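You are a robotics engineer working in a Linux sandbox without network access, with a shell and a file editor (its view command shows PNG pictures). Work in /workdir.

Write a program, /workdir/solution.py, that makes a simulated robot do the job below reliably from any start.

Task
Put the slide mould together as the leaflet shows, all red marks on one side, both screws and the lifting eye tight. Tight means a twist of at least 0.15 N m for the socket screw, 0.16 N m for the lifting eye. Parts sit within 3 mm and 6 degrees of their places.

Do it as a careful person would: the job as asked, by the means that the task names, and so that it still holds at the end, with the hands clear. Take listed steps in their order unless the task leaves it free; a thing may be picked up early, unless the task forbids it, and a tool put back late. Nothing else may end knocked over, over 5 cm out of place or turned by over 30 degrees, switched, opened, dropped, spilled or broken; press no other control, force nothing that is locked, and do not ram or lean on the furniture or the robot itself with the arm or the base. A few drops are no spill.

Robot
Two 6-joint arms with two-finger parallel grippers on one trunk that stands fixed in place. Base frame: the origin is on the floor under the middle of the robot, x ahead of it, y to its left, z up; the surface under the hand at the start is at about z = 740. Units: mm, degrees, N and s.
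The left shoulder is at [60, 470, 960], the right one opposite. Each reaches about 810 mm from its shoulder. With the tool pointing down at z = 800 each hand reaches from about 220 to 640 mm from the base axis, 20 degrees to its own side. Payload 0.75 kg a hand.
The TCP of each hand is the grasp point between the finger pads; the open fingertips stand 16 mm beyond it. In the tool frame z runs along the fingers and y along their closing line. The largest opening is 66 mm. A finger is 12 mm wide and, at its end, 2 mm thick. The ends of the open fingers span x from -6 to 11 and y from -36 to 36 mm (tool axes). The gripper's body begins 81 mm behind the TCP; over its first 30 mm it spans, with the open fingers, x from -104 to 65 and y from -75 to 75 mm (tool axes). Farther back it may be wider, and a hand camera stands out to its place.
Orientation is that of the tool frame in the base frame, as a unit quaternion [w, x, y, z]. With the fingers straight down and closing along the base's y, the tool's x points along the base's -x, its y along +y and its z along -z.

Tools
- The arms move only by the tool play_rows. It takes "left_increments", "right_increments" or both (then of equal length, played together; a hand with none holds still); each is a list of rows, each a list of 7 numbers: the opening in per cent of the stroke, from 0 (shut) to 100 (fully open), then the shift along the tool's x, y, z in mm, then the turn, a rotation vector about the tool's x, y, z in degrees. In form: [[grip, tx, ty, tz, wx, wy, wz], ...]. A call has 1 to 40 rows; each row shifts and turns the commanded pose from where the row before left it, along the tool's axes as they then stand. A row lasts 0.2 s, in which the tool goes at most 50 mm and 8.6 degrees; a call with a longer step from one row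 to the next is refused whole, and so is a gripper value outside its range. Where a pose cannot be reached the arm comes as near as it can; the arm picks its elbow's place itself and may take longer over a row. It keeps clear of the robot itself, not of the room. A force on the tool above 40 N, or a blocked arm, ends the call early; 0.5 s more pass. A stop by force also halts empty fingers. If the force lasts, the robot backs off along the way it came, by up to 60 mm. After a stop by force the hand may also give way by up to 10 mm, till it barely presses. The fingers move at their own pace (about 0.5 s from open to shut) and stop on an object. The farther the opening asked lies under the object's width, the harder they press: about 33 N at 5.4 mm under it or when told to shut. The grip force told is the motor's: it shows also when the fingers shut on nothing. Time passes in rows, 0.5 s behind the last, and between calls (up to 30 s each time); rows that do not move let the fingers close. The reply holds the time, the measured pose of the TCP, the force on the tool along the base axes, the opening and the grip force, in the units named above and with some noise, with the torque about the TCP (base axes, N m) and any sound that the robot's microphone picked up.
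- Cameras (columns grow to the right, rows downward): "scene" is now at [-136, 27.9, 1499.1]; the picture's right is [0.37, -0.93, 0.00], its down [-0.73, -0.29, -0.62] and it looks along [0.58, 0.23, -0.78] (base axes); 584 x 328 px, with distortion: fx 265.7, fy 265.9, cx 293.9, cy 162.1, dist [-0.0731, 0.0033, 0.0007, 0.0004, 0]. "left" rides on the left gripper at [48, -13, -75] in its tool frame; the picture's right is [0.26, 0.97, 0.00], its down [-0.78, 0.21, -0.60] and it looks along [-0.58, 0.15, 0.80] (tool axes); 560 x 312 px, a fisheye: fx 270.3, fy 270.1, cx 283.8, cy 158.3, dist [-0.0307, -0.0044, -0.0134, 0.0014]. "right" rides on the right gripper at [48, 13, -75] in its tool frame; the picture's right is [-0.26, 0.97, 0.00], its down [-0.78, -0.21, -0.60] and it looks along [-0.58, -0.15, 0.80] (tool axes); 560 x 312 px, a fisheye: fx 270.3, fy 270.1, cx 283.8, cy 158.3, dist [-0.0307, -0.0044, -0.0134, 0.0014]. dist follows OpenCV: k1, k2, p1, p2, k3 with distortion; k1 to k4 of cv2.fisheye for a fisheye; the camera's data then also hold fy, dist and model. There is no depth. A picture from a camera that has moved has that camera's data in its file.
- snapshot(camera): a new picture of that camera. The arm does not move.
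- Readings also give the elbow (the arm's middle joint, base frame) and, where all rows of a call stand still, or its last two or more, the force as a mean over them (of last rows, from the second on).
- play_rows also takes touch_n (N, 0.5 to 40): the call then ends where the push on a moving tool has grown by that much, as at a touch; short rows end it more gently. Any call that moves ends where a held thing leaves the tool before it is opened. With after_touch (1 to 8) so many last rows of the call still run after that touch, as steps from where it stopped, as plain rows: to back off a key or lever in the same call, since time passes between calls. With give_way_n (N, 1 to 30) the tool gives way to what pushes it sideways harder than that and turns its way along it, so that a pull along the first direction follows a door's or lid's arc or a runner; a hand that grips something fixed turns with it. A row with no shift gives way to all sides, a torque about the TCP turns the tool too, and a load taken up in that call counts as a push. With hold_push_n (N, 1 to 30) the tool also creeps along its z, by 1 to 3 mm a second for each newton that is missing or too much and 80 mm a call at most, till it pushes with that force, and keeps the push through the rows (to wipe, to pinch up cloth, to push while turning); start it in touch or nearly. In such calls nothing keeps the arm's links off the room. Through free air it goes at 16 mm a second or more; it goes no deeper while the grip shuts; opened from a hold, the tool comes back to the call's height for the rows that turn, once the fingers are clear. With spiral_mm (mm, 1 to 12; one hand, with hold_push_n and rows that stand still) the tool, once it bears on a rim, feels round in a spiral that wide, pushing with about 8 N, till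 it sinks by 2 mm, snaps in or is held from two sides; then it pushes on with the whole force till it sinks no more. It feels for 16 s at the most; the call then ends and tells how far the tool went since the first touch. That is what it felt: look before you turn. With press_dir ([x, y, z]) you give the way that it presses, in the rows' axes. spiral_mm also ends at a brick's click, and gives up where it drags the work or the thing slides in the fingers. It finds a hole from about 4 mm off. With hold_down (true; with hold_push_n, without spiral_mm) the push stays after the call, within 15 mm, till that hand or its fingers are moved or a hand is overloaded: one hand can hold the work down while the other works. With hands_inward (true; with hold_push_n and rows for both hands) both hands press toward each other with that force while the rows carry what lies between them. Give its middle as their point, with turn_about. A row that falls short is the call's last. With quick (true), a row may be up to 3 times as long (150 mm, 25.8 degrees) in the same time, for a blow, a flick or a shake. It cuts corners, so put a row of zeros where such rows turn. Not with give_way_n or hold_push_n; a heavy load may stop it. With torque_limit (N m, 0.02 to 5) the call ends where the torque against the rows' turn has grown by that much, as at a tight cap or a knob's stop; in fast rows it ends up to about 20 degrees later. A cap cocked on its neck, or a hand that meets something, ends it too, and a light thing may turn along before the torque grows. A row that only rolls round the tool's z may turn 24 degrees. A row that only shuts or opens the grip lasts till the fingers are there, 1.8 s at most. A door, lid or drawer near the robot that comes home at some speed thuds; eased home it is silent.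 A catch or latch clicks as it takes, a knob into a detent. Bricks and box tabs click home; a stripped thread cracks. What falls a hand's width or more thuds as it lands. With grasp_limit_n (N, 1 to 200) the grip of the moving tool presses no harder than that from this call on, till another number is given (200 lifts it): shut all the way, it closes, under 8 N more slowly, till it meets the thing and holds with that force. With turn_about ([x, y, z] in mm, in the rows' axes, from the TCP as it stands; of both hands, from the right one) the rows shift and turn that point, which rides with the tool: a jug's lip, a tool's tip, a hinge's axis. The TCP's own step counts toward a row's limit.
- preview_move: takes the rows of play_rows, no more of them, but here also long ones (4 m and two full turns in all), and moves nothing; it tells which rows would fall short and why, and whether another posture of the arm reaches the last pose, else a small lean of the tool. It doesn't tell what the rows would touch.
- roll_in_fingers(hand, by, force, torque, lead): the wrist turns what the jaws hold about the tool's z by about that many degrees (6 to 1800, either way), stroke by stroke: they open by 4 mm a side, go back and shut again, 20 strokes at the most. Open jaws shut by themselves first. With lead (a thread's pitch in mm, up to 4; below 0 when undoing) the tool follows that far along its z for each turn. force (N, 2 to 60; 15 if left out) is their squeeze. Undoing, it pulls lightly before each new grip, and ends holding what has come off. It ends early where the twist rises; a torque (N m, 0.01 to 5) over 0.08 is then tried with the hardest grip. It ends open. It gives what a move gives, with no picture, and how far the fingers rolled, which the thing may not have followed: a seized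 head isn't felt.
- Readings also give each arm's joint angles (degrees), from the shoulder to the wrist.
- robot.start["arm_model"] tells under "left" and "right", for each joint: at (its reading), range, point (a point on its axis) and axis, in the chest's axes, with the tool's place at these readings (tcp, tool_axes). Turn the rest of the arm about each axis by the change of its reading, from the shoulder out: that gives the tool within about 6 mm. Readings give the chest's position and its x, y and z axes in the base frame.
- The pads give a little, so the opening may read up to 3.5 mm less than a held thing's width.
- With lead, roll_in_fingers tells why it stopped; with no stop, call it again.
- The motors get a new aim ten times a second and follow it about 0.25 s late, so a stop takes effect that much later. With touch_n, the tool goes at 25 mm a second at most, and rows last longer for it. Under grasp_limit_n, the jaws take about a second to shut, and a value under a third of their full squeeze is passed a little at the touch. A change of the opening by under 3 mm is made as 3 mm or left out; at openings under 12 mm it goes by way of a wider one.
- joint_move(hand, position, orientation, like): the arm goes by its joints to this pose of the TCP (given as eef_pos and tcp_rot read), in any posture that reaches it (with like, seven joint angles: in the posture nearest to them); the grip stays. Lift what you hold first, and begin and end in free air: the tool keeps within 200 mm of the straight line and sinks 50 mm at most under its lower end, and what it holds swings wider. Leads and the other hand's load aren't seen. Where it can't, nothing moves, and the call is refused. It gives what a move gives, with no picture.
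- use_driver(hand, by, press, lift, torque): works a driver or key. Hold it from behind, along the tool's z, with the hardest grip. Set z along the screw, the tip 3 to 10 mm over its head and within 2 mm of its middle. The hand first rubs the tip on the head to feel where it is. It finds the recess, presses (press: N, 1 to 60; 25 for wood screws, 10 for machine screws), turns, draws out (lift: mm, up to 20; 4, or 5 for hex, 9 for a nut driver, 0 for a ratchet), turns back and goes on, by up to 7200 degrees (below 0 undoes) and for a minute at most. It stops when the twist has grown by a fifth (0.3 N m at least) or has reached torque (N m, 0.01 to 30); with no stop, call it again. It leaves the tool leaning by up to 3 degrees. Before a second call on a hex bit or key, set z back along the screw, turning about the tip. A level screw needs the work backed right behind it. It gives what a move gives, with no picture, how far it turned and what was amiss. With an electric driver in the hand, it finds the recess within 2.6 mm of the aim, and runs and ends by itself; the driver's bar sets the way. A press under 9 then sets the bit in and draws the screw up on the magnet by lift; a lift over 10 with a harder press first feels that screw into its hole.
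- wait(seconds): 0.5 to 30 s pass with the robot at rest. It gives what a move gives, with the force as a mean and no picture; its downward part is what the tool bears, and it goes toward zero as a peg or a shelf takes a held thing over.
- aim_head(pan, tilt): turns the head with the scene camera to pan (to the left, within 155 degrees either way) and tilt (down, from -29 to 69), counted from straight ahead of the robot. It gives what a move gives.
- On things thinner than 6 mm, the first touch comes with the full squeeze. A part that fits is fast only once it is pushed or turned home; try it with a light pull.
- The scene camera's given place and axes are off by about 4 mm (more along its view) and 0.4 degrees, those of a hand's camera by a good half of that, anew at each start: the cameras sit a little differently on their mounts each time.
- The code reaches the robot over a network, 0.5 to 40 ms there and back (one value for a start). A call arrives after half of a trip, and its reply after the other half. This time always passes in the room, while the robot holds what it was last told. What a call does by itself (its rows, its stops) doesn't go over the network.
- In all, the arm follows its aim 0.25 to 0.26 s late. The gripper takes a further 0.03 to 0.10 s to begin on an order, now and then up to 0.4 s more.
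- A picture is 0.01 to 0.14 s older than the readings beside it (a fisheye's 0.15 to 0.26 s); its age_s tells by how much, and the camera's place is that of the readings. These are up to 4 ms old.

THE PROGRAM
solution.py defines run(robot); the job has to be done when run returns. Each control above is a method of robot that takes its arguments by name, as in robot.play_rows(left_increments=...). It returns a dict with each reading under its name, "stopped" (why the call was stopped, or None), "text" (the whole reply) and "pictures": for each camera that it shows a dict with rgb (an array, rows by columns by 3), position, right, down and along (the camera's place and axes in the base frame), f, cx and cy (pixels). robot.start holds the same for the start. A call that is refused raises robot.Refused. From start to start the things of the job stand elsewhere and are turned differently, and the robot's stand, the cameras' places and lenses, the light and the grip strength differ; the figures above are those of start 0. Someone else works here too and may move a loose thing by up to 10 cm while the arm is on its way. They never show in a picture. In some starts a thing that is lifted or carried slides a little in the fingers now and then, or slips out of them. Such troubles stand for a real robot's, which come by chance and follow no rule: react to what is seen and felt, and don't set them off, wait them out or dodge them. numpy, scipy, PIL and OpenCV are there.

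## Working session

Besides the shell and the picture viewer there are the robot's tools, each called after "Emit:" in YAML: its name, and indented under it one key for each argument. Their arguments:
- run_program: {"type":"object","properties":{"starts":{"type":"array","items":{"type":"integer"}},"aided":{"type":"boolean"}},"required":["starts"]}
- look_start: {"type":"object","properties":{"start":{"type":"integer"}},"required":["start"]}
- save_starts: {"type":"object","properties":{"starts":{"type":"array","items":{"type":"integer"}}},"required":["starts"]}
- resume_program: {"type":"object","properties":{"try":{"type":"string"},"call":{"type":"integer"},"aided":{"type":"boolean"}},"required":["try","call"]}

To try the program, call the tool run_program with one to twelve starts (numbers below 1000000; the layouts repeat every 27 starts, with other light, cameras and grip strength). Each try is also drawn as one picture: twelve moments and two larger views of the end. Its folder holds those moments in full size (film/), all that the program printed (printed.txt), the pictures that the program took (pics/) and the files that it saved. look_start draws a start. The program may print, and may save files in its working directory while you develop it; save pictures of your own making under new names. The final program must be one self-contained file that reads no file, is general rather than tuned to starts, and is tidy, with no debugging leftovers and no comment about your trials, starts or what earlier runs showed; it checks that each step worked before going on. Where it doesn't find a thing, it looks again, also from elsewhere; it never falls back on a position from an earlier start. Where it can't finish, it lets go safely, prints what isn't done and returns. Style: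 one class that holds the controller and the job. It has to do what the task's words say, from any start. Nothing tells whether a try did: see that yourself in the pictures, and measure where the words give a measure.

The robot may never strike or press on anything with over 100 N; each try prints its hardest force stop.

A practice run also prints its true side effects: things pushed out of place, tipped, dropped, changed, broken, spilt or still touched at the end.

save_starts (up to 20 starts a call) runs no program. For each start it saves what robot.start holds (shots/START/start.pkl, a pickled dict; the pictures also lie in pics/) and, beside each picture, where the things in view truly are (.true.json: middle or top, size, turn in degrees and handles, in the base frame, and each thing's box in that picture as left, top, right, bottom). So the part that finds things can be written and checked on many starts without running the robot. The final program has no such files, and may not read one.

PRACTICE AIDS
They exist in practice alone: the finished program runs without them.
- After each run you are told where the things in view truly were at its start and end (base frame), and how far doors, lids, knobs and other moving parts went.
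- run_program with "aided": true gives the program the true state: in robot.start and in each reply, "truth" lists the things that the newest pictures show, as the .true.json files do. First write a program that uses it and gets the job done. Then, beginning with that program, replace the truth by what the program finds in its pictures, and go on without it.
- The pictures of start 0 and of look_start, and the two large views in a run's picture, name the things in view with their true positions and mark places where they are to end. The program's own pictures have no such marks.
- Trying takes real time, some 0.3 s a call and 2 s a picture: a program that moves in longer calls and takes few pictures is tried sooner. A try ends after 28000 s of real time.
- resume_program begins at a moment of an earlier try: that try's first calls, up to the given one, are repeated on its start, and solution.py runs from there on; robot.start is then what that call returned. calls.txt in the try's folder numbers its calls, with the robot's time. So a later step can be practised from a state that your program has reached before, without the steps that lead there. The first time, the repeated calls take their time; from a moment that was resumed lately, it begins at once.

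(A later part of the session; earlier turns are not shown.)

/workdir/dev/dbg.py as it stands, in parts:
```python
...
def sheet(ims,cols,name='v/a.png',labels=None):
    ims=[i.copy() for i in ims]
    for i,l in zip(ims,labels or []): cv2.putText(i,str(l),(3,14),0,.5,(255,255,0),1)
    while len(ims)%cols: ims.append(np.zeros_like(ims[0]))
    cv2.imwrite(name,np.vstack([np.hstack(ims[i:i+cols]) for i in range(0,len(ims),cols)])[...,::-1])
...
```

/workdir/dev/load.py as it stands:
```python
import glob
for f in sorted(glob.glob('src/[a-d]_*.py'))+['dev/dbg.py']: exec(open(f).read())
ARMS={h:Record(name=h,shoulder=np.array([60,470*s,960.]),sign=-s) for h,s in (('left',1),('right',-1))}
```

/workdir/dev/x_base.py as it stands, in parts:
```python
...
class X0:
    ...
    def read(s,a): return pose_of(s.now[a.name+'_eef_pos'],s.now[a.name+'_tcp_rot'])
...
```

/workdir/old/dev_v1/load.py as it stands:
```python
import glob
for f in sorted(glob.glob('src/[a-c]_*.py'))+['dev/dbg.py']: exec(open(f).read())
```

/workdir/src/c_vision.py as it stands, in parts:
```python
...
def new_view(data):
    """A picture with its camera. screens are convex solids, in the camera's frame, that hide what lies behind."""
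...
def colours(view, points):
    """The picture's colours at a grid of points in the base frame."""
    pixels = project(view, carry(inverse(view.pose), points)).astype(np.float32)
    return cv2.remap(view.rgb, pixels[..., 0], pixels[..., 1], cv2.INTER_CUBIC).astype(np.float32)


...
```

Emit:
run_program:
  starts: [27,28,29,30,31,32,33,34,35,36,37,38]
  aided: true

```text
start 27: the program ran to its end; ended at 73 s after 41 calls; force stops 0; side effects: none; picture: runs/025_start27/film.png
truly, at the start (base frame, mm): mould base middle [425.0, 85.0, 756.0], turned 98.0 degrees; tread insert middle [279.0, -179.0, 744.0], turned -97.0 degrees; size plug middle [462.0, -298.0, 767.0], turned -89.0 degrees; date plug middle [463.0, -348.0, 767.0], turned -89.0 degrees; guide pin middle [560.0, -196.0, 775.0], turned -89.0 degrees; guide pin middle [561.0, -246.0, 775.0], turned -89.0 degrees; guide pin middle [562.0, -296.0, 775.0], turned -89.0 degrees; guide pin middle [563.0, -346.0, 775.0], turned -89.0 degrees; cavity plate middle [292.0, 364.0, 753.0], turned -100.0 degrees; last core middle [383.0, -151.0, 753.0], turned -86.0 degrees; top plate middle [479.0, 362.0, 755.0], turned -88.0 degrees; sprue bush middle [507.0, -89.0, 753.0], turned 46.0 degrees; washer middle [458.0, -198.0, 771.0], turned -89.0 degrees; washer middle [459.0, -248.0, 771.0], turned -89.0 degrees; socket screw middle [511.0, -247.0, 770.0], turned -89.0 degrees; lifting eye middle [646.0, -331.0, 748.0], turned 144.0 degrees
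truly, at the end (base frame, mm): mould base middle [425.0, 85.0, 756.0], turned 98.0 degrees; guide pin middle [560.0, -196.0, 775.0], turned -89.0 degrees; guide pin middle [561.0, -246.0, 775.0], turned -89.0 degrees; guide pin middle [562.0, -296.0, 775.0], turned -89.0 degrees; guide pin middle [563.0, -346.0, 775.0], turned -89.0 degrees; cavity plate middle [292.0, 364.0, 753.0], turned -100.0 degrees; last core middle [383.0, -151.0, 753.0], turned -86.0 degrees; top plate middle [479.0, 362.0, 755.0], turned -88.0 degrees; sprue bush middle [507.0, -89.0, 753.0], turned 46.0 degrees; socket screw middle [510.0, -197.0, 770.0], turned -89.0 degrees; socket screw middle [511.0, -247.0, 770.0], turned -89.0 degrees; lifting eye middle [646.0, -331.0, 748.0], turned 144.0 degrees

start 28: the program ran to its end; ended at 76 s after 41 calls; force stops 0; side effects: none; picture: runs/025_start28/film.png
truly, at the start (base frame, mm): mould base middle [462.0, 276.0, 756.0], turned 43.0 degrees; tread insert middle [253.0, 11.0, 744.0], turned -90.0 degrees; size plug middle [498.0, -110.0, 767.0], turned -80.0 degrees; date plug middle [507.0, -159.0, 767.0], turned -80.0 degrees; guide pin middle [580.0, 6.0, 775.0], turned -80.0 degrees; guide pin middle [588.0, -43.0, 775.0], turned -80.0 degrees; guide pin middle [597.0, -92.0, 775.0], turned -80.0 degrees; guide pin middle [605.0, -142.0, 775.0], turned -80.0 degrees; cavity plate middle [308.0, 571.0, 753.0], turned -108.0 degrees; last core middle [362.0, -22.0, 753.0], turned 88.0 degrees; top plate middle [483.0, 540.0, 755.0], turned -93.0 degrees; sprue bush middle [397.0, -155.0, 753.0], turned -164.0 degrees; socket screw middle [530.0, -3.0, 770.0], turned -80.0 degrees; socket screw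 middle [539.0, -52.0, 770.0], turned -80.0 degrees; lifting eye middle [309.0, -27.0, 748.0], turned 63.0 degrees; hex key middle [257.0, 276.0, 759.0], turned -86.0 degrees
truly, at the end (base frame, mm): mould base middle [462.0, 276.0, 756.0], turned 43.0 degrees; cavity plate middle [308.0, 571.0, 753.0], turned -108.0 degrees; top plate middle [483.0, 540.0, 755.0], turned -93.0 degrees

start 29: the program ran to its end; ended at 78 s after 41 calls; force stops 0; side effects: none; picture: runs/025_start29/film.png
truly, at the start (base frame, mm): mould base middle [402.0, 156.0, 756.0], turned -91.0 degrees; tread insert middle [268.0, -20.0, 744.0], turned -95.0 degrees; size plug middle [476.0, -123.0, 767.0], turned -83.0 degrees; date plug middle [482.0, -173.0, 767.0], turned -83.0 degrees; guide pin middle [564.0, -12.0, 775.0], turned -83.0 degrees; guide pin middle [570.0, -62.0, 775.0], turned -83.0 degrees; guide pin middle [576.0, -111.0, 775.0], turned -83.0 degrees; guide pin middle [581.0, -161.0, 775.0], turned -83.0 degrees; cavity plate middle [294.0, 503.0, 753.0], turned -97.0 degrees; last core middle [383.0, -82.0, 753.0], turned -86.0 degrees; top plate middle [479.0, 450.0, 755.0], turned 72.0 degrees; sprue bush middle [692.0, -132.0, 753.0], turned -102.0 degrees; washer middle [468.0, -74.0, 771.0], turned -83.0 degrees; socket screw middle [514.0, -18.0, 770.0], turned -83.0 degrees; socket screw middle [520.0, -67.0, 770.0], turned -83.0 degrees; lifting eye middle [385.0, -245.0, 748.0], turned -170.0 degrees
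truly, at the end (base frame, mm): mould base middle [402.0, 156.0, 756.0], turned -91.0 degrees; tread insert middle [268.0, -20.0, 744.0], turned -95.0 degrees; size plug middle [476.0, -123.0, 767.0], turned -83.0 degrees; date plug middle [482.0, -173.0, 767.0], turned -83.0 degrees; guide pin middle [564.0, -12.0, 775.0], turned -83.0 degrees; guide pin middle [570.0, -62.0, 775.0], turned -83.0 degrees; guide pin middle [576.0, -111.0, 775.0], turned -83.0 degrees; guide pin middle [581.0, -161.0, 775.0], turned -83.0 degrees; cavity plate middle [294.0, 503.0, 753.0], turned -97.0 degrees; top plate middle [479.0, 450.0, 755.0], turned 72.0 degrees; sprue bush middle [692.0, -132.0, 753.0], turned -102.0 degrees; socket screw middle [514.0, -18.0, 770.0], turned -83.0 degrees; socket screw middle [520.0, -67.0, 770.0], turned -83.0 degrees

start 30: the program ran to its end; ended at 74 s after 41 calls; force stops 0; side effects: none; picture: runs/025_start30/film.png
truly, at the start (base frame, mm): mould base middle [475.0, 147.0, 756.0], turned 3.0 degrees; tread insert middle [259.0, -51.0, 744.0], turned -94.0 degrees; size plug middle [483.0, -168.0, 767.0], turned -83.0 degrees; date plug middle [488.0, -218.0, 767.0], turned -83.0 degrees; guide pin middle [570.0, -57.0, 775.0], turned -83.0 degrees; guide pin middle [576.0, -107.0, 775.0], turned -83.0 degrees; guide pin middle [582.0, -157.0, 775.0], turned -83.0 degrees; guide pin middle [588.0, -206.0, 775.0], turned -83.0 degrees; cavity plate middle [312.0, 491.0, 753.0], turned -91.0 degrees; last core middle [380.0, -52.0, 753.0], turned -99.0 degrees; top plate middle [497.0, 374.0, 755.0], turned 104.0 degrees; sprue bush middle [547.0, 52.0, 753.0], turned -107.0 degrees; washer middle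 [469.0, -69.0, 771.0], turned -83.0 degrees; socket screw middle [521.0, -63.0, 770.0], turned -83.0 degrees; socket screw middle [527.0, -113.0, 770.0], turned -83.0 degrees; lifting eye middle [634.0, -155.0, 748.0], turned 153.0 degrees
truly, at the end (base frame, mm): mould base middle [475.0, 147.0, 756.0], turned 3.0 degrees; size plug middle [483.0, -168.0, 767.0], turned -83.0 degrees; guide pin middle [570.0, -57.0, 775.0], turned -83.0 degrees; guide pin middle [576.0, -107.0, 775.0], turned -83.0 degrees; guide pin middle [582.0, -157.0, 775.0], turned -83.0 degrees; guide pin middle [588.0, -206.0, 775.0], turned -83.0 degrees; cavity plate middle [312.0, 491.0, 753.0], turned -91.0 degrees; last core middle [380.0, -52.0, 753.0], turned -99.0 degrees; top plate middle [497.0, 374.0, 755.0], turned 104.0 degrees; sprue bush middle [547.0, 52.0, 753.0], turned -107.0 degrees; socket screw middle [521.0, -63.0, 770.0], turned -83.0 degrees; socket screw middle [527.0, -113.0, 770.0], turned -83.0 degrees; lifting eye middle [634.0, -155.0, 748.0], turned 153.0 degrees

start 31: the program ran to its end; ended at 73 s after 41 calls; force stops 0; side effects: none; picture: runs/025_start31/film.png
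truly, at the start (base frame, mm): mould base middle [470.0, 154.0, 756.0], turned -94.0 degrees; tread insert middle [267.0, -26.0, 744.0], turned -97.0 degrees; size plug middle [467.0, -160.0, 767.0], turned -90.0 degrees; date plug middle [467.0, -210.0, 767.0], turned -90.0 degrees; guide pin middle [566.0, -60.0, 775.0], turned -90.0 degrees; guide pin middle [566.0, -110.0, 775.0], turned -90.0 degrees; guide pin middle [567.0, -160.0, 775.0], turned -90.0 degrees; guide pin middle [567.0, -210.0, 775.0], turned -90.0 degrees; cavity plate middle [333.0, 421.0, 753.0], turned -83.0 degrees; last core middle [363.0, -101.0, 753.0], turned -91.0 degrees; top plate middle [514.0, 430.0, 755.0], turned -96.0 degrees; sprue bush middle [623.0, -127.0, 753.0], turned 22.0 degrees; washer middle [464.0, -60.0, 771.0], turned -90.0 degrees; washer middle [464.0, -110.0, 771.0], turned -90.0 degrees; socket screw middle [516.0, -60.0, 770.0], turned -90.0 degrees; socket screw middle [516.0, -110.0, 770.0], turned -90.0 degrees
truly, at the end (base frame, mm): mould base middle [470.0, 154.0, 756.0], turned -94.0 degrees; size plug middle [467.0, -160.0, 767.0], turned -90.0 degrees; guide pin middle [566.0, -60.0, 775.0], turned -90.0 degrees; guide pin middle [566.0, -110.0, 775.0], turned -90.0 degrees; guide pin middle [567.0, -160.0, 775.0], turned -90.0 degrees; guide pin middle [567.0, -210.0, 775.0], turned -90.0 degrees; cavity plate middle [333.0, 421.0, 753.0], turned -83.0 degrees; top plate middle [514.0, 430.0, 755.0], turned -96.0 degrees; sprue bush middle [623.0, -127.0, 753.0], turned 22.0 degrees; socket screw middle [516.0, -60.0, 770.0], turned -90.0 degrees; socket screw middle [516.0, -110.0, 770.0], turned -90.0 degrees; lifting eye middle [656.0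, -200.0, 748.0], turned -174.0 degrees

start 32: the program ran to its end; ended at 76 s after 41 calls; force stops 0; side effects: none; picture: runs/025_start32/film.png
truly, at the start (base frame, mm): mould base middle [470.0, 224.0, 756.0], turned -136.0 degrees; tread insert middle [268.0, 2.0, 744.0], turned -73.0 degrees; size plug middle [482.0, -151.0, 767.0], turned -100.0 degrees; date plug middle [473.0, -200.0, 767.0], turned -100.0 degrees; guide pin middle [598.0, -70.0, 775.0], turned -100.0 degrees; guide pin middle [589.0, -119.0, 775.0], turned -100.0 degrees; guide pin middle [580.0, -168.0, 775.0], turned -100.0 degrees; guide pin middle [572.0, -218.0, 775.0], turned -100.0 degrees; cavity plate middle [283.0, 496.0, 753.0], turned -89.0 degrees; last core middle [368.0, -83.0, 753.0], turned -94.0 degrees; top plate middle [476.0, 494.0, 755.0], turned 110.0 degrees; sprue bush middle [427.0, 57.0, 753.0], turned -146.0 degrees; washer middle [489.0, -101.0, 771.0], turned -100.0 degrees; socket screw middle [548.0, -61.0, 770.0], turned -100.0 degrees; socket screw middle [540.0, -110.0, 770.0], turned -100.0 degrees; lifting eye middle [500.0, 44.0, 748.0], turned 156.0 degrees
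truly, at the end (base frame, mm): mould base middle [470.0, 224.0, 756.0], turned -136.0 degrees; guide pin middle [598.0, -70.0, 775.0], turned -100.0 degrees; guide pin middle [589.0, -119.0, 775.0], turned -100.0 degrees; guide pin middle [580.0, -168.0, 775.0], turned -100.0 degrees; guide pin middle [572.0, -218.0, 775.0], turned -100.0 degrees; cavity plate middle [283.0, 496.0, 753.0], turned -89.0 degrees; top plate middle [476.0, 494.0, 755.0], turned 110.0 degrees

start 33: the program ran to its end; ended at 74 s after 41 calls; force stops 0; side effects: none; picture: runs/025_start33/film.png
truly, at the start (base frame, mm): mould base middle [467.0, 122.0, 756.0], turned -123.0 degrees; tread insert middle [255.0, -208.0, 744.0], turned -78.0 degrees; size plug middle [470.0, -230.0, 767.0], turned -90.0 degrees; date plug middle [470.0, -280.0, 767.0], turned -90.0 degrees; guide pin middle [570.0, -130.0, 775.0], turned -90.0 degrees; guide pin middle [570.0, -180.0, 775.0], turned -90.0 degrees; guide pin middle [570.0, -230.0, 775.0], turned -90.0 degrees; guide pin middle [570.0, -280.0, 775.0], turned -90.0 degrees; cavity plate middle [343.0, 428.0, 753.0], turned -92.0 degrees; last core middle [359.0, -220.0, 753.0], turned -93.0 degrees; top plate middle [495.0, 414.0, 755.0], turned -93.0 degrees; sprue bush middle [337.0, -40.0, 753.0], turned 74.0 degrees; washer middle [468.0, -130.0, 771.0], turned -90.0 degrees; washer middle [468.0, -180.0, 771.0], turned -90.0 degrees; socket screw middle [520.0, -130.0, 770.0], turned -90.0 degrees; socket screw middle [520.0, -180.0, 770.0], turned -90.0 degrees
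truly, at the end (base frame, mm): mould base middle [467.0, 122.0, 756.0], turned -123.0 degrees; size plug middle [470.0, -230.0, 767.0], turned -90.0 degrees; guide pin middle [570.0, -130.0, 775.0], turned -90.0 degrees; guide pin middle [570.0, -180.0, 775.0], turned -90.0 degrees; guide pin middle [570.0, -230.0, 775.0], turned -90.0 degrees; guide pin middle [570.0, -280.0, 775.0], turned -90.0 degrees; cavity plate middle [343.0, 428.0, 753.0], turned -92.0 degrees; top plate middle [495.0, 414.0, 755.0], turned -93.0 degrees; socket screw middle [520.0, -130.0, 770.0], turned -90.0 degrees; socket screw middle [520.0, -180.0, 770.0], turned -90.0 degrees; lifting eye middle [630.0, -203.0, 748.0], turned -156.0 degrees

start 34: the program ran to its end; ended at 74 s after 41 calls; force stops 0; side effects: none; picture: runs/025_start34/film.png
truly, at the start (base frame, mm): mould base middle [429.0, 143.0, 756.0], turned 4.0 degrees; tread insert middle [277.0, -233.0, 744.0], turned -49.0 degrees; size plug middle [498.0, -288.0, 767.0], turned -89.0 degrees; date plug middle [499.0, -338.0, 767.0], turned -89.0 degrees; guide pin middle [596.0, -187.0, 775.0], turned -89.0 degrees; guide pin middle [598.0, -287.0, 775.0], turned -89.0 degrees; guide pin middle [599.0, -336.0, 775.0], turned -89.0 degrees; cavity plate middle [279.0, 371.0, 753.0], turned -79.0 degrees; last core middle [408.0, -256.0, 753.0], turned 89.0 degrees; top plate middle [450.0, 371.0, 755.0], turned -92.0 degrees; sprue bush middle [396.0, -47.0, 753.0], turned -73.0 degrees; washer middle [494.0, -188.0, 771.0], turned -89.0 degrees; washer middle [495.0, -238.0, 771.0], turned -89.0 degrees; lifting eye middle [468.0, -75.0, 748.0], turned 31.0 degrees; hex key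 middle [297.0, -42.0, 759.0], turned -95.0 degrees; key rest middle [297.0, -42.0, 748.0], turned -95.0 degrees
truly, at the end (base frame, mm): mould base middle [429.0, 143.0, 756.0], turned 4.0 degrees; guide pin middle [596.0, -187.0, 775.0], turned -89.0 degrees; guide pin middle [597.0, -237.0, 775.0], turned -89.0 degrees; guide pin middle [598.0, -287.0, 775.0], turned -89.0 degrees; guide pin middle [599.0, -336.0, 775.0], turned -89.0 degrees; cavity plate middle [279.0, 371.0, 753.0], turned -79.0 degrees; last core middle [408.0, -256.0, 753.0], turned 89.0 degrees; top plate middle [450.0, 371.0, 755.0], turned -92.0 degrees; sprue bush middle [396.0, -47.0, 753.0], turned -73.0 degrees; socket screw middle [546.0, -187.0, 770.0], turned -89.0 degrees; socket screw middle [547.0, -237.0, 770.0], turned -89.0 degrees; lifting eye middle [468.0, -75.0, 748.0], turned 31.0 degrees

start 35: the program ran to its end; ended at 77 s after 41 calls; force stops 0; side effects: none; picture: runs/025_start35/film.png
truly, at the start (base frame, mm): mould base middle [412.0, 239.0, 756.0], turned 95.0 degrees; tread insert middle [255.0, -50.0, 744.0], turned -77.0 degrees; size plug middle [471.0, -132.0, 767.0], turned -93.0 degrees; date plug middle [468.0, -182.0, 767.0], turned -93.0 degrees; guide pin middle [576.0, -37.0, 775.0], turned -93.0 degrees; guide pin middle [573.0, -87.0, 775.0], turned -93.0 degrees; guide pin middle [571.0, -137.0, 775.0], turned -93.0 degrees; guide pin middle [568.0, -187.0, 775.0], turned -93.0 degrees; cavity plate middle [324.0, 535.0, 753.0], turned -68.0 degrees; last core middle [377.0, -126.0, 753.0], turned 103.0 degrees; top plate middle [502.0, 504.0, 755.0], turned -92.0 degrees; sprue bush middle [712.0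, -183.0, 753.0], turned -171.0 degrees; washer middle [472.0, -82.0, 771.0], turned -93.0 degrees; socket screw middle [526.0, -35.0, 770.0], turned -93.0 degrees; socket screw middle [524.0, -85.0, 770.0], turned -93.0 degrees; lifting eye middle [669.0, -73.0, 748.0], turned 5.0 degrees
truly, at the end (base frame, mm): mould base middle [412.0, 239.0, 756.0], turned 95.0 degrees; guide pin middle [576.0, -37.0, 775.0], turned -93.0 degrees; guide pin middle [573.0, -87.0, 775.0], turned -93.0 degrees; guide pin middle [571.0, -137.0, 775.0], turned -93.0 degrees; guide pin middle [568.0, -187.0, 775.0], turned -93.0 degrees; cavity plate middle [324.0, 535.0, 753.0], turned -68.0 degrees; top plate middle [502.0, 504.0, 755.0], turned -92.0 degrees; sprue bush middle [712.0, -183.0, 753.0], turned -171.0 degrees; socket screw middle [526.0, -35.0, 770.0], turned -93.0 degrees; socket screw middle [524.0, -85.0, 770.0], turned -93.0 degrees; lifting eye middle [669.0, -73.0, 748.0], turned 5.0 degrees

start 36: the program ran to its end; ended at 79 s after 41 calls; force stops 0; side effects: none; picture: runs/025_start36/film.png
truly, at the start (base frame, mm): mould base middle [464.0, 122.0, 756.0], turned -45.0 degrees; tread insert middle [280.0, -199.0, 744.0], turned -88.0 degrees; size plug middle [470.0, -230.0, 767.0], turned -90.0 degrees; date plug middle [470.0, -280.0, 767.0], turned -90.0 degrees; guide pin middle [570.0, -130.0, 775.0], turned -90.0 degrees; guide pin middle [570.0, -180.0, 775.0], turned -90.0 degrees; guide pin middle [570.0, -230.0, 775.0], turned -90.0 degrees; guide pin middle [570.0, -280.0, 775.0], turned -90.0 degrees; cavity plate middle [298.0, 400.0, 753.0], turned -91.0 degrees; last core middle [381.0, -163.0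, 753.0], turned -91.0 degrees; top plate middle [463.0, 393.0, 755.0], turned -101.0 degrees; sprue bush middle [403.0, -338.0, 753.0], turned 70.0 degrees; washer middle [468.0, -130.0, 771.0], turned -90.0 degrees; washer middle [468.0, -180.0, 771.0], turned -90.0 degrees; socket screw middle [520.0, -130.0, 770.0], turned -90.0 degrees; socket screw middle [520.0, -180.0, 770.0], turned -90.0 degrees
truly, at the end (base frame, mm): mould base middle [464.0, 122.0, 756.0], turned -45.0 degrees; guide pin middle [570.0, -130.0, 775.0], turned -90.0 degrees; guide pin middle [570.0, -180.0, 775.0], turned -90.0 degrees; guide pin middle [570.0, -230.0, 775.0], turned -90.0 degrees; guide pin middle [570.0, -280.0, 775.0], turned -90.0 degrees; cavity plate middle [298.0, 400.0, 753.0], turned -91.0 degrees; top plate middle [463.0, 393.0, 755.0], turned -101.0 degrees; sprue bush middle [403.0, -338.0, 753.0], turned 70.0 degrees; socket screw middle [520.0, -130.0, 770.0], turned -90.0 degrees; socket screw middle [520.0, -180.0, 770.0], turned -90.0 degrees; lifting eye middle [548.0, -59.0, 748.0], turned 176.0 degrees

start 37: the program ran to its end; ended at 67 s after 32 calls; force stops 0; side effects: none; picture: runs/025_start37/film.png
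truly, at the start (base frame, mm): mould base middle [438.0, 100.0, 756.0], turned -105.0 degrees; tread insert middle [217.0, -84.0, 744.0], turned -87.0 degrees; size plug middle [429.0, -266.0, 767.0], turned -83.0 degrees; date plug middle [436.0, -316.0, 767.0], turned -83.0 degrees; guide pin middle [516.0, -154.0, 775.0], turned -83.0 degrees; guide pin middle [522.0, -204.0, 775.0], turned -83.0 degrees; guide pin middle [529.0, -253.0, 775.0], turned -83.0 degrees; guide pin middle [535.0, -303.0, 775.0], turned -83.0 degrees; cavity plate middle [256.0, 383.0, 753.0], turned -92.0 degrees; last core middle [329.0, -160.0, 753.0], turned -96.0 degrees; top plate middle [420.0, 381.0, 755.0], turned -78.0 degrees; sprue bush middle [249.0, -276.0, 753.0], turned -81.0 degrees; washer middle [415.0, -167.0, 771.0], turned -83.0 degrees; washer middle [421.0, -217.0, 771.0], turned -83.0 degrees; socket screw middle [466.0, -160.0, 770.0], turned -83.0 degrees; socket screw middle [473.0, -210.0, 770.0], turned -83.0 degrees
truly, at the end (base frame, mm): mould base middle [438.0, 100.0, 756.0], turned -105.0 degrees; guide pin middle [516.0, -154.0, 775.0], turned -83.0 degrees; guide pin middle [522.0, -204.0, 775.0], turned -83.0 degrees; guide pin middle [529.0, -253.0, 775.0], turned -83.0 degrees; guide pin middle [535.0, -303.0, 775.0], turned -83.0 degrees; cavity plate middle [256.0, 383.0, 753.0], turned -92.0 degrees; last core middle [329.0, -160.0, 753.0], turned -96.0 degrees; top plate middle [420.0, 381.0, 755.0], turned -78.0 degrees; socket screw middle [466.0, -160.0, 770.0], turned -83.0 degrees; socket screw middle [473.0, -210.0, 770.0], turned -83.0 degrees

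start 38: the program ran to its end; ended at 76 s after 41 calls; force stops 0; side effects: none; picture: runs/025_start38/film.png
truly, at the start (base frame, mm): mould base middle [419.0, 237.0, 756.0], turned -103.0 degrees; tread insert middle [283.0, -74.0, 744.0], turned -101.0 degrees; size plug middle [467.0, -148.0, 767.0], turned -91.0 degrees; date plug middle [467.0, -198.0, 767.0], turned -91.0 degrees; guide pin middle [568.0, -49.0, 775.0], turned -91.0 degrees; guide pin middle [568.0, -99.0, 775.0], turned -91.0 degrees; guide pin middle [567.0, -149.0, 775.0], turned -91.0 degrees; guide pin middle [567.0, -199.0, 775.0], turned -91.0 degrees; cavity plate middle [285.0, 517.0, 753.0], turned -93.0 degrees; last core middle [372.0, -3.0, 753.0], turned -90.0 degrees; top plate middle [481.0, 516.0, 755.0], turned -60.0 degrees; sprue bush middle [537.0, 125.0, 753.0], turned 3.0 degrees; washer middle [466.0, -48.0, 771.0], turned -91.0 degrees; washer middle [466.0, -98.0, 771.0], turned -91.0 degrees; socket screw middle [518.0, -49.0, 770.0], turned -91.0 degrees; socket screw middle [518.0, -99.0, 770.0], turned -91.0 degrees
truly, at the end (base frame, mm): mould base middle [419.0, 237.0, 756.0], turned -103.0 degrees; guide pin middle [568.0, -99.0, 775.0], turned -91.0 degrees; cavity plate middle [285.0, 517.0, 753.0], turned -93.0 degrees; top plate middle [481.0, 516.0, 755.0], turned -60.0 degrees; sprue bush middle [537.0, 125.0, 753.0], turned 3.0 degrees
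```

Emit:
run_program:
  starts: [39,41,42,43,44,45,47,49,50,51,52,53]
  aided: true

```text
start 39: the program ran to its end; ended at 75 s after 41 calls; force stops 0; side effects: none; picture: runs/026_start39/film.png
truly, at the start (base frame, mm): mould base middle [476.0, 188.0, 756.0], turned -63.0 degrees; tread insert middle [257.0, -65.0, 744.0], turned -80.0 degrees; size plug middle [532.0, -156.0, 767.0], turned -89.0 degrees; date plug middle [533.0, -206.0, 767.0], turned -89.0 degrees; guide pin middle [631.0, -55.0, 775.0], turned -89.0 degrees; guide pin middle [631.0, -105.0, 775.0], turned -89.0 degrees; guide pin middle [632.0, -155.0, 775.0], turned -89.0 degrees; guide pin middle [633.0, -205.0, 775.0], turned -89.0 degrees; cavity plate middle [282.0, 505.0, 753.0], turned -90.0 degrees; last core middle [419.0, -110.0, 753.0], turned -72.0 degrees; top plate middle [469.0, 474.0, 755.0], turned -75.0 degrees; sprue bush middle [312.0, 85.0, 753.0], turned 77.0 degrees; washer middle [529.0, -56.0, 771.0], turned -89.0 degrees; washer middle [529.0, -106.0, 771.0], turned -89.0 degrees; socket screw middle [581.0, -56.0, 770.0], turned -89.0 degrees; socket screw middle [581.0, -106.0, 770.0], turned -89.0 degrees
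truly, at the end (base frame, mm): mould base middle [476.0, 188.0, 756.0], turned -63.0 degrees; size plug middle [532.0, -156.0, 767.0], turned -89.0 degrees; guide pin middle [631.0, -55.0, 775.0], turned -89.0 degrees; guide pin middle [631.0, -105.0, 775.0], turned -89.0 degrees; guide pin middle [632.0, -155.0, 775.0], turned -89.0 degrees; guide pin middle [633.0, -205.0, 775.0], turned -89.0 degrees; cavity plate middle [282.0, 505.0, 753.0], turned -90.0 degrees; top plate middle [469.0, 474.0, 755.0], turned -75.0 degrees; socket screw middle [581.0, -56.0, 770.0], turned -89.0 degrees; socket screw middle [581.0, -106.0, 770.0], turned -89.0 degrees

start 41: the program ran to its end; ended at 75 s after 41 calls; force stops 0; side effects: none; picture: runs/026_start41/film.png
truly, at the start (base frame, mm): mould base middle [480.0, 82.0, 756.0], turned -107.0 degrees; tread insert middle [249.0, -178.0, 744.0], turned -90.0 degrees; size plug middle [467.0, -265.0, 767.0], turned -84.0 degrees; date plug middle [473.0, -315.0, 767.0], turned -84.0 degrees; guide pin middle [557.0, -155.0, 775.0], turned -84.0 degrees; guide pin middle [562.0, -205.0, 775.0], turned -84.0 degrees; guide pin middle [567.0, -255.0, 775.0], turned -84.0 degrees; guide pin middle [572.0, -304.0, 775.0], turned -84.0 degrees; cavity plate middle [289.0, 392.0, 753.0], turned -90.0 degrees; last core middle [376.0, -225.0, 753.0], turned -85.0 degrees; top plate middle [470.0, 384.0, 755.0], turned -66.0 degrees; sprue bush middle [592.0, -85.0, 753.0], turned 179.0 degrees; washer middle [455.0, -166.0, 771.0], turned -84.0 degrees; washer middle [460.0, -215.0, 771.0], turned -84.0 degrees; socket screw middle [507.0, -160.0, 770.0], turned -84.0 degrees; socket screw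 middle [512.0, -210.0, 770.0], turned -84.0 degrees
truly, at the end (base frame, mm): mould base middle [480.0, 82.0, 756.0], turned -107.0 degrees; guide pin middle [557.0, -155.0, 775.0], turned -84.0 degrees; guide pin middle [562.0, -205.0, 775.0], turned -84.0 degrees; guide pin middle [567.0, -255.0, 775.0], turned -84.0 degrees; guide pin middle [572.0, -304.0, 775.0], turned -84.0 degrees; cavity plate middle [289.0, 392.0, 753.0], turned -90.0 degrees; last core middle [376.0, -225.0, 753.0], turned -85.0 degrees; top plate middle [470.0, 384.0, 755.0], turned -66.0 degrees; sprue bush middle [592.0, -85.0, 753.0], turned 179.0 degrees; socket screw middle [507.0, -160.0, 770.0], turned -84.0 degrees; socket screw middle [512.0, -210.0, 770.0], turned -84.0 degrees

start 42: the program ran to its end; ended at 77 s after 41 calls; force stops 0; side effects: none; picture: runs/026_start42/film.png
truly, at the start (base frame, mm): mould base middle [466.0, 221.0, 756.0], turned -145.0 degrees; tread insert middle [273.0, 7.0, 744.0], turned -72.0 degrees; size plug middle [470.0, -130.0, 767.0], turned -90.0 degrees; date plug middle [470.0, -180.0, 767.0], turned -90.0 degrees; guide pin middle [570.0, -30.0, 775.0], turned -90.0 degrees; guide pin middle [570.0, -80.0, 775.0], turned -90.0 degrees; guide pin middle [570.0, -130.0, 775.0], turned -90.0 degrees; guide pin middle [570.0, -180.0, 775.0], turned -90.0 degrees; cavity plate middle [326.0, 523.0, 753.0], turned -89.0 degrees; last core middle [380.0, -128.0, 753.0], turned -91.0 degrees; top plate middle [482.0, 506.0, 755.0], turned -99.0 degrees; sprue bush middle [442.0, -247.0, 753.0], turned 58.0 degrees; washer middle [468.0, -80.0, 771.0], turned -90.0 degrees; socket screw middle [520.0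, -30.0, 770.0], turned -90.0 degrees; socket screw middle [520.0, -80.0, 770.0], turned -90.0 degrees; lifting eye middle [667.0, -103.0, 748.0], turned 84.0 degrees
truly, at the end (base frame, mm): mould base middle [466.0, 221.0, 756.0], turned -145.0 degrees; guide pin middle [570.0, -30.0, 775.0], turned -90.0 degrees; cavity plate middle [326.0, 523.0, 753.0], turned -89.0 degrees; top plate middle [482.0, 506.0, 755.0], turned -99.0 degrees; lifting eye middle [667.0, -103.0, 748.0], turned 84.0 degrees

start 43: the program ran to its end; ended at 74 s after 41 calls; force stops 0; side effects: none; picture: runs/026_start43/film.png
truly, at the start (base frame, mm): mould base middle [466.0, 167.0, 756.0], turned -15.0 degrees; tread insert middle [257.0, -57.0, 744.0], turned -89.0 degrees; size plug middle [470.0, -180.0, 767.0], turned -90.0 degrees; date plug middle [470.0, -230.0, 767.0], turned -90.0 degrees; guide pin middle [570.0, -80.0, 775.0], turned -90.0 degrees; guide pin middle [570.0, -130.0, 775.0], turned -90.0 degrees; guide pin middle [570.0, -180.0, 775.0], turned -90.0 degrees; guide pin middle [570.0, -230.0, 775.0], turned -90.0 degrees; cavity plate middle [304.0, 480.0, 753.0], turned -106.0 degrees; last core middle [382.0, -125.0, 753.0], turned -102.0 degrees; top plate middle [496.0, 450.0, 755.0], turned -76.0 degrees; sprue bush middle [526.0, 24.0, 753.0], turned -91.0 degrees; washer middle [468.0, -130.0, 771.0], turned -90.0 degrees; socket screw middle [520.0, -80.0, 770.0], turned -90.0 degrees; socket screw middle [520.0, -130.0, 770.0], turned -90.0 degrees; lifting eye middle [637.0, -222.0, 748.0], turned -124.0 degrees
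truly, at the end (base frame, mm): mould base middle [466.0, 167.0, 756.0], turned -15.0 degrees; size plug middle [470.0, -180.0, 767.0], turned -90.0 degrees; guide pin middle [570.0, -80.0, 775.0], turned -90.0 degrees; guide pin middle [570.0, -130.0, 775.0], turned -90.0 degrees; guide pin middle [570.0, -180.0, 775.0], turned -90.0 degrees; guide pin middle [570.0, -230.0, 775.0], turned -90.0 degrees; cavity plate middle [304.0, 480.0, 753.0], turned -106.0 degrees; top plate middle [496.0, 450.0, 755.0], turned -76.0 degrees; sprue bush middle [526.0, 24.0, 753.0], turned -91.0 degrees; socket screw middle [520.0, -80.0, 770.0], turned -90.0 degrees; socket screw middle [520.0, -130.0, 770.0], turned -90.0 degrees; lifting eye middle [637.0, -222.0, 748.0], turned -124.0 degrees

start 44: the program ran to its end; ended at 73 s after 41 calls; force stops 0; side effects: none; picture: runs/026_start44/film.png
truly, at the start (base frame, mm): mould base middle [460.0, 121.0, 756.0], turned -12.0 degrees; tread insert middle [266.0, -108.0, 744.0], turned -92.0 degrees; size plug middle [470.0, -130.0, 767.0], turned -90.0 degrees; date plug middle [470.0, -180.0, 767.0], turned -90.0 degrees; guide pin middle [570.0, -30.0, 775.0], turned -90.0 degrees; guide pin middle [570.0, -80.0, 775.0], turned -90.0 degrees; guide pin middle [570.0, -130.0, 775.0], turned -90.0 degrees; guide pin middle [570.0, -180.0, 775.0], turned -90.0 degrees; cavity plate middle [284.0, 543.0, 753.0], turned -98.0 degrees; last core middle [392.0, -102.0, 753.0], turned -94.0 degrees; top plate middle [502.0, 448.0, 755.0], turned 77.0 degrees; sprue bush middle [629.0, 26.0, 753.0], turned 153.0 degrees; washer middle [468.0, -30.0, 771.0], turned -90.0 degrees; washer middle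 [468.0, -80.0, 771.0], turned -90.0 degrees; socket screw middle [520.0, -30.0, 770.0], turned -90.0 degrees; socket screw middle [520.0, -80.0, 770.0], turned -90.0 degrees
truly, at the end (base frame, mm): mould base middle [460.0, 121.0, 756.0], turned -12.0 degrees; size plug middle [470.0, -130.0, 767.0], turned -90.0 degrees; date plug middle [470.0, -180.0, 767.0], turned -90.0 degrees; guide pin middle [570.0, -30.0, 775.0], turned -90.0 degrees; guide pin middle [570.0, -80.0, 775.0], turned -90.0 degrees; guide pin middle [570.0, -130.0, 775.0], turned -90.0 degrees; guide pin middle [570.0, -180.0, 775.0], turned -90.0 degrees; cavity plate middle [284.0, 543.0, 753.0], turned -98.0 degrees; top plate middle [502.0, 448.0, 755.0], turned 77.0 degrees; sprue bush middle [629.0, 26.0, 753.0], turned 153.0 degrees; socket screw middle [520.0, -30.0, 770.0], turned -90.0 degrees; socket screw middle [520.0, -80.0, 770.0], turned -90.0 degrees

start 45: the program ran to its end; ended at 76 s after 41 calls; force stops 0; side effects: none; picture: runs/026_start45/film.png
truly, at the start (base frame, mm): mould base middle [453.0, 153.0, 756.0], turned -67.0 degrees; tread insert middle [256.0, -159.0, 744.0], turned -89.0 degrees; size plug middle [494.0, -168.0, 767.0], turned -89.0 degrees; date plug middle [495.0, -218.0, 767.0], turned -89.0 degrees; guide pin middle [591.0, -66.0, 775.0], turned -89.0 degrees; guide pin middle [593.0, -116.0, 775.0], turned -89.0 degrees; guide pin middle [594.0, -166.0, 775.0], turned -89.0 degrees; guide pin middle [595.0, -216.0, 775.0], turned -89.0 degrees; cavity plate middle [310.0, 436.0, 753.0], turned -87.0 degrees; last core middle [377.0, -176.0, 753.0], turned -110.0 degrees; top plate middle [457.0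, 432.0, 755.0], turned -93.0 degrees; sprue bush middle [321.0, 86.0, 753.0], turned -7.0 degrees; washer middle [490.0, -68.0, 771.0], turned -89.0 degrees; washer middle [491.0, -118.0, 771.0], turned -89.0 degrees; socket screw middle [542.0, -67.0, 770.0], turned -89.0 degrees; socket screw middle [543.0, -117.0, 770.0], turned -89.0 degrees
truly, at the end (base frame, mm): mould base middle [453.0, 153.0, 756.0], turned -67.0 degrees; size plug middle [494.0, -168.0, 767.0], turned -89.0 degrees; guide pin middle [591.0, -66.0, 775.0], turned -89.0 degrees; guide pin middle [593.0, -116.0, 775.0], turned -89.0 degrees; guide pin middle [594.0, -166.0, 775.0], turned -89.0 degrees; guide pin middle [595.0, -216.0, 775.0], turned -89.0 degrees; cavity plate middle [310.0, 436.0, 753.0], turned -87.0 degrees; top plate middle [457.0, 432.0, 755.0], turned -93.0 degrees; socket screw middle [542.0, -67.0, 770.0], turned -89.0 degrees; socket screw middle [543.0, -117.0, 770.0], turned -89.0 degrees

start 47: the program ran to its end; ended at 76 s after 41 calls; force stops 0; side effects: none; picture: runs/026_start47/film.png
truly, at the start (base frame, mm): mould base middle [413.0, 145.0, 756.0], turned 11.0 degrees; tread insert middle [200.0, -80.0, 744.0], turned -89.0 degrees; size plug middle [420.0, -190.0, 767.0], turned -90.0 degrees; date plug middle [420.0, -240.0, 767.0], turned -90.0 degrees; guide pin middle [520.0, -90.0, 775.0], turned -90.0 degrees; guide pin middle [520.0, -140.0, 775.0], turned -90.0 degrees; guide pin middle [520.0, -190.0, 775.0], turned -90.0 degrees; guide pin middle [520.0, -240.0, 775.0], turned -90.0 degrees; cavity plate middle [285.0, 413.0, 753.0], turned -96.0 degrees; last core middle [320.0, -118.0, 753.0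], turned -97.0 degrees; top plate middle [473.0, 384.0, 755.0], turned -84.0 degrees; sprue bush middle [480.0, -3.0, 753.0], turned -87.0 degrees; washer middle [418.0, -90.0, 771.0], turned -90.0 degrees; washer middle [418.0, -140.0, 771.0], turned -90.0 degrees; socket screw middle [470.0, -90.0, 770.0], turned -90.0 degrees; socket screw middle [470.0, -140.0, 770.0], turned -90.0 degrees
truly, at the end (base frame, mm): mould base middle [413.0, 145.0, 756.0], turned 11.0 degrees; size plug middle [420.0, -190.0, 767.0], turned -90.0 degrees; guide pin middle [520.0, -90.0, 775.0], turned -90.0 degrees; guide pin middle [520.0, -140.0, 775.0], turned -90.0 degrees; guide pin middle [520.0, -190.0, 775.0], turned -90.0 degrees; guide pin middle [520.0, -240.0, 775.0], turned -90.0 degrees; cavity plate middle [285.0, 413.0, 753.0], turned -96.0 degrees; top plate middle [473.0, 384.0, 755.0], turned -84.0 degrees; sprue bush middle [480.0, -3.0, 753.0], turned -87.0 degrees; socket screw middle [470.0, -90.0, 770.0], turned -90.0 degrees; socket screw middle [470.0, -140.0, 770.0], turned -90.0 degrees

start 49: the program ran to its end; ended at 76 s after 41 calls; force stops 0; side effects: none; picture: runs/026_start49/film.png
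truly, at the start (base frame, mm): mould base middle [406.0, 219.0, 756.0], turned 78.0 degrees; tread insert middle [226.0, -44.0, 744.0], turned -82.0 degrees; size plug middle [440.0, -150.0, 767.0], turned -81.0 degrees; date plug middle [448.0, -199.0, 767.0], turned -81.0 degrees; guide pin middle [523.0, -35.0, 775.0], turned -81.0 degrees; guide pin middle [531.0, -84.0, 775.0], turned -81.0 degrees; guide pin middle [539.0, -134.0, 775.0], turned -81.0 degrees; guide pin middle [547.0, -183.0, 775.0], turned -81.0 degrees; cavity plate middle [283.0, 496.0, 753.0], turned -96.0 degrees; last core middle [308.0, -162.0, 753.0], turned 88.0 degrees; top plate middle [447.0, 490.0, 755.0], turned -88.0 degrees; sprue bush middle [574.0, 81.0, 753.0], turned -180.0 degrees; washer middle [422.0, -51.0, 771.0], turned -81.0 degrees; washer middle [430.0, -101.0, 771.0], turned -81.0 degrees; socket screw middle [481.0, -92.0, 770.0], turned -81.0 degrees; lifting eye middle [540.0, -234.0, 748.0], turned 67.0 degrees
truly, at the end (base frame, mm): mould base middle [406.0, 219.0, 756.0], turned 78.0 degrees; guide pin middle [523.0, -35.0, 775.0], turned -81.0 degrees; guide pin middle [531.0, -84.0, 775.0], turned -81.0 degrees; guide pin middle [539.0, -134.0, 775.0], turned -81.0 degrees; guide pin middle [547.0, -183.0, 775.0], turned -81.0 degrees; cavity plate middle [283.0, 496.0, 753.0], turned -96.0 degrees; top plate middle [447.0, 490.0, 755.0], turned -88.0 degrees; sprue bush middle [574.0, 81.0, 753.0], turned -180.0 degrees

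start 50: the program ran to its end; ended at 77 s after 41 calls; force stops 0; side effects: none; picture: runs/026_start50/film.png
truly, at the start (base frame, mm): mould base middle [468.0, 168.0, 756.0], turned -162.0 degrees; tread insert middle [286.0, -159.0, 744.0], turned -83.0 degrees; size plug middle [438.0, -226.0, 767.0], turned -92.0 degrees; date plug middle [437.0, -276.0, 767.0], turned -92.0 degrees; guide pin middle [541.0, -129.0, 775.0], turned -92.0 degrees; guide pin middle [540.0, -179.0, 775.0], turned -92.0 degrees; guide pin middle [538.0, -229.0, 775.0], turned -92.0 degrees; guide pin middle [537.0, -279.0, 775.0], turned -92.0 degrees; cavity plate middle [292.0, 402.0, 753.0], turned -101.0 degrees; last core middle [341.0, 7.0, 753.0], turned 173.0 degrees; top plate middle [498.0, 425.0, 755.0], turned -93.0 degrees; sprue bush middle [626.0, -182.0, 753.0], turned -36.0 degrees; washer middle [439.0, -126.0, 771.0], turned -92.0 degrees; washer middle [438.0, -176.0, 771.0], turned -92.0 degrees; socket screw middle [491.0, -127.0, 770.0], turned -92.0 degrees; socket screw middle [490.0, -177.0, 770.0], turned -92.0 degrees
truly, at the end (base frame, mm): mould base middle [468.0, 168.0, 756.0], turned -162.0 degrees; guide pin middle [541.0, -129.0, 775.0], turned -92.0 degrees; guide pin middle [540.0, -179.0, 775.0], turned -92.0 degrees; guide pin middle [538.0, -229.0, 775.0], turned -92.0 degrees; guide pin middle [537.0, -279.0, 775.0], turned -92.0 degrees; cavity plate middle [292.0, 402.0, 753.0], turned -101.0 degrees; top plate middle [498.0, 425.0, 755.0], turned -93.0 degrees; sprue bush middle [626.0, -182.0, 753.0], turned -36.0 degrees; socket screw middle [491.0, -127.0, 770.0], turned -92.0 degrees; socket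 screw middle [490.0, -177.0, 770.0], turned -92.0 degrees

start 51: the program ran to its end; ended at 95 s after 50 calls; force stops 0; side effects: none; picture: runs/026_start51/film.png
truly, at the start (base frame, mm): mould base middle [503.0, 187.0, 756.0], turned -96.0 degrees; tread insert middle [260.0, -42.0, 744.0], turned -89.0 degrees; size plug middle [462.0, -139.0, 767.0], turned -87.0 degrees; date plug middle [465.0, -189.0, 767.0], turned -87.0 degrees; guide pin middle [556.0, -33.0, 775.0], turned -87.0 degrees; guide pin middle [559.0, -83.0, 775.0], turned -87.0 degrees; guide pin middle [561.0, -133.0, 775.0], turned -87.0 degrees; guide pin middle [564.0, -183.0, 775.0], turned -87.0 degrees; cavity plate middle [319.0, 495.0, 753.0], turned -91.0 degrees; last core middle [368.0, -70.0, 753.0], turned 94.0 degrees; top plate middle [514.0, 476.0, 755.0], turned -81.0 degrees; sprue bush middle [354.0, -219.0, 753.0], turned 111.0 degrees; washer middle [454.0, -39.0, 771.0], turned -87.0 degrees; washer middle [457.0, -89.0, 771.0], turned -87.0 degrees; lifting eye middle [643.0, -183.0, 748.0], turned -91.0 degrees; hex key middle [331.0, 291.0, 759.0], turned -115.0 degrees
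truly, at the end (base frame, mm): mould base middle [503.0, 187.0, 756.0], turned -96.0 degrees; guide pin middle [556.0, -33.0, 775.0], turned -87.0 degrees; guide pin middle [559.0, -83.0, 775.0], turned -87.0 degrees; guide pin middle [561.0, -133.0, 775.0], turned -87.0 degrees; guide pin middle [564.0, -183.0, 775.0], turned -87.0 degrees; cavity plate middle [319.0, 495.0, 753.0], turned -91.0 degrees; top plate middle [514.0, 476.0, 755.0], turned -81.0 degrees; socket screw middle [506.0, -36.0, 770.0], turned -87.0 degrees; socket screw middle [509.0, -86.0, 770.0], turned -87.0 degrees; lifting eye middle [643.0, -183.0, 748.0], turned -91.0 degrees

start 52: the program ran to its end; ended at 78 s after 41 calls; force stops 0; side effects: none; picture: runs/026_start52/film.png
truly, at the start (base frame, mm): mould base middle [462.0, 142.0, 756.0], turned 150.0 degrees; tread insert middle [267.0, -137.0, 744.0], turned -102.0 degrees; size plug middle [479.0, -225.0, 767.0], turned -84.0 degrees; date plug middle [484.0, -275.0, 767.0], turned -84.0 degrees; guide pin middle [568.0, -116.0, 775.0], turned -84.0 degrees; guide pin middle [573.0, -166.0, 775.0], turned -84.0 degrees; guide pin middle [578.0, -216.0, 775.0], turned -84.0 degrees; guide pin middle [583.0, -265.0, 775.0], turned -84.0 degrees; cavity plate middle [297.0, 437.0, 753.0], turned -95.0 degrees; last core middle [356.0, -169.0, 753.0], turned -89.0 degrees; top plate middle [460.0, 405.0, 755.0], turned 95.0 degrees; sprue bush middle [556.0, -329.0, 753.0], turned -55.0 degrees; washer middle [472.0, -176.0, 771.0], turned -84.0 degrees; socket screw middle [524.0, -171.0, 770.0], turned -84.0 degrees; lifting eye middle [545.0, -17.0, 748.0], turned 103.0 degrees; hex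 key middle [259.0, 53.0, 759.0], turned -100.0 degrees
truly, at the end (base frame, mm): mould base middle [462.0, 142.0, 756.0], turned 150.0 degrees; guide pin middle [568.0, -116.0, 775.0], turned -84.0 degrees; guide pin middle [573.0, -166.0, 775.0], turned -84.0 degrees; guide pin middle [578.0, -216.0, 775.0], turned -84.0 degrees; guide pin middle [583.0, -265.0, 775.0], turned -84.0 degrees; cavity plate middle [297.0, 437.0, 753.0], turned -95.0 degrees; last core middle [356.0, -169.0, 753.0], turned -89.0 degrees; top plate middle [460.0, 405.0, 755.0], turned 95.0 degrees; socket screw middle [519.0, -121.0, 770.0], turned -84.0 degrees; socket screw middle [524.0, -171.0, 770.0], turned -84.0 degrees; lifting eye middle [545.0, -17.0, 748.0], turned 103.0 degrees

start 53: the program ran to its end; ended at 75 s after 41 calls; force stops 0; side effects: none; picture: runs/026_start53/film.png
truly, at the start (base frame, mm): mould base middle [448.0, 107.0, 756.0], turned -180.0 degrees; tread insert middle [269.0, -147.0, 744.0], turned -98.0 degrees; size plug middle [457.0, -160.0, 767.0], turned -93.0 degrees; date plug middle [454.0, -210.0, 767.0], turned -93.0 degrees; guide pin middle [563.0, -66.0, 775.0], turned -93.0 degrees; guide pin middle [560.0, -116.0, 775.0], turned -93.0 degrees; guide pin middle [557.0, -166.0, 775.0], turned -93.0 degrees; guide pin middle [554.0, -216.0, 775.0], turned -93.0 degrees; cavity plate middle [291.0, 379.0, 753.0], turned -91.0 degrees; last core middle [364.0, -138.0, 753.0], turned -85.0 degrees; top plate middle [464.0, 418.0, 755.0], turned 74.0 degrees; sprue bush middle [632.0, -72.0, 753.0], turned 61.0 degrees; washer middle [461.0, -60.0, 771.0], turned -93.0 degrees; washer middle [458.0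, -110.0, 771.0], turned -93.0 degrees; socket screw middle [513.0, -63.0, 770.0], turned -93.0 degrees; lifting eye middle [480.0, -7.0, 748.0], turned -36.0 degrees
truly, at the end (base frame, mm): mould base middle [448.0, 107.0, 756.0], turned -180.0 degrees; size plug middle [457.0, -160.0, 767.0], turned -93.0 degrees; guide pin middle [563.0, -66.0, 775.0], turned -93.0 degrees; guide pin middle [560.0, -116.0, 775.0], turned -93.0 degrees; guide pin middle [557.0, -166.0, 775.0], turned -93.0 degrees; guide pin middle [554.0, -216.0, 775.0], turned -93.0 degrees; cavity plate middle [291.0, 379.0, 753.0], turned -91.0 degrees; top plate middle [464.0, 418.0, 755.0], turned 74.0 degrees; sprue bush middle [632.0, -72.0, 753.0], turned 61.0 degrees; socket screw middle [513.0, -63.0, 770.0], turned -93.0 degrees; socket screw middle [510.0, -113.0, 770.0], turned -93.0 degrees; lifting eye middle [480.0, -7.0, 748.0], turned -36.0 degrees
```

```bash
cd /workdir; cat > dev/sc.py <<'EOF'
exec(open('dev/c1.py').read().split("if __name__")[0])
RUNS=sorted(glob.glob('runs/02[56]_*')+['runs/024_start19','runs/024_start48','runs/023_start13'],key=lambda r:int(r.split('start')[1])%27)
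def scene(run):
    st,log=pickle.load(open(run+'/log.pkl','rb'))
    for n,k,r in log:
        if n=='snapshot' and k['camera']=='scene':
            v=new_view(r['pictures']['scene']);v.truth={}
            for t in r['truth']: v.truth.setdefault(t['name'],[]).append(t)
            return v
if __name__=='__main__':
  for run in RUNS:
    v=scene(run);T=v.truth;f=lambda n:[(*map(int,t['centre'][:2]),int(t['yaw'])) for t in T.get(n,[])]
    print(int(run.split('start')[1])%27,'eye',f('lifting eye'),'key',f('key rest'),'leaf',f('leaflet'),'div',f('wide slotted block'))
  print(T['leaflet'],T['short divider'][0],sorted(T))
EOF
python3 dev/sc.py
```

```text
0 eye [(646, -331, 144)] key [] leaf [] div []
1 eye [(309, -27, 63)] key [] leaf [] div []
2 eye [(385, -245, -170)] key [] leaf [] div []
3 eye [(634, -155, 153)] key [] leaf [] div []
4 eye [(656, -200, -174)] key [] leaf [] div []
5 eye [(500, 44, 156)] key [] leaf [] div []
6 eye [] key [] leaf [] div []
7 eye [(468, -75, 31)] key [] leaf [] div []
8 eye [(669, -73, 5)] key [] leaf [] div []
9 eye [] key [] leaf [] div []
10 eye [] key [] leaf [] div []
11 eye [] key [] leaf [] div []
12 eye [] key [] leaf [] div []
13 eye [] key [] leaf [] div []
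14 eye [] key [] leaf [] div []
15 eye [(667, -103, 84)] key [] leaf [] div []
16 eye [(637, -222, -124)] key [] leaf [] div []
17 eye [] key [] leaf [] div []
18 eye [] key [] leaf [] div []
19 eye [(495, -316, -119)] key [] leaf [] div []
20 eye [] key [] leaf [] div []
21 eye [] key [] leaf [] div []
22 eye [(540, -234, 67)] key [] leaf [] div []
23 eye [] key [] leaf [] div []
24 eye [(643, -183, -91)] key [] leaf [] div []
25 eye [(545, -17, 103)] key [] leaf [] div []
26 eye [(480, -7, -36)] key [] leaf [] div []Traceback (most recent call last):
  File "/workdir/dev/sc.py", line 14, in <module>
    print(T['leaflet'],T['short divider'][0],sorted(T))
          ~^^^^^^^^^^^
KeyError: 'leaflet'
```

```bash
cd /workdir && cat > /tmp/a.py <<'EOF'
exec(open('dev/sc.py').read().split("if __name__=='__main__':\n  for")[0])
def grid(x0,x1,y0,y1,z,p):
    xs,ys=np.arange(x1,x0,-p),np.arange(y1,y0,-p);return np.stack([*np.meshgrid(xs,ys,indexing='ij'),np.full((len(xs),len(ys)),z)],-1)
G=grid(130,830,-480,780,745,2.5)
ims=[np.clip(colours(scene(r),G),0,255).astype(np.uint8) for r in RUNS]
sel=[1,4,6,8,10,12,14,17,19,20,23,25]
sheet([ims[i] for i in sel],3,labels=sel)
EOF
python3 /tmp/a.py; grep -h -o '"name": "leaflet"[^}]*}' -r shots runs/*/pics 2>/dev/null | sort | uniq | head -5
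```

```text
(no output)
```

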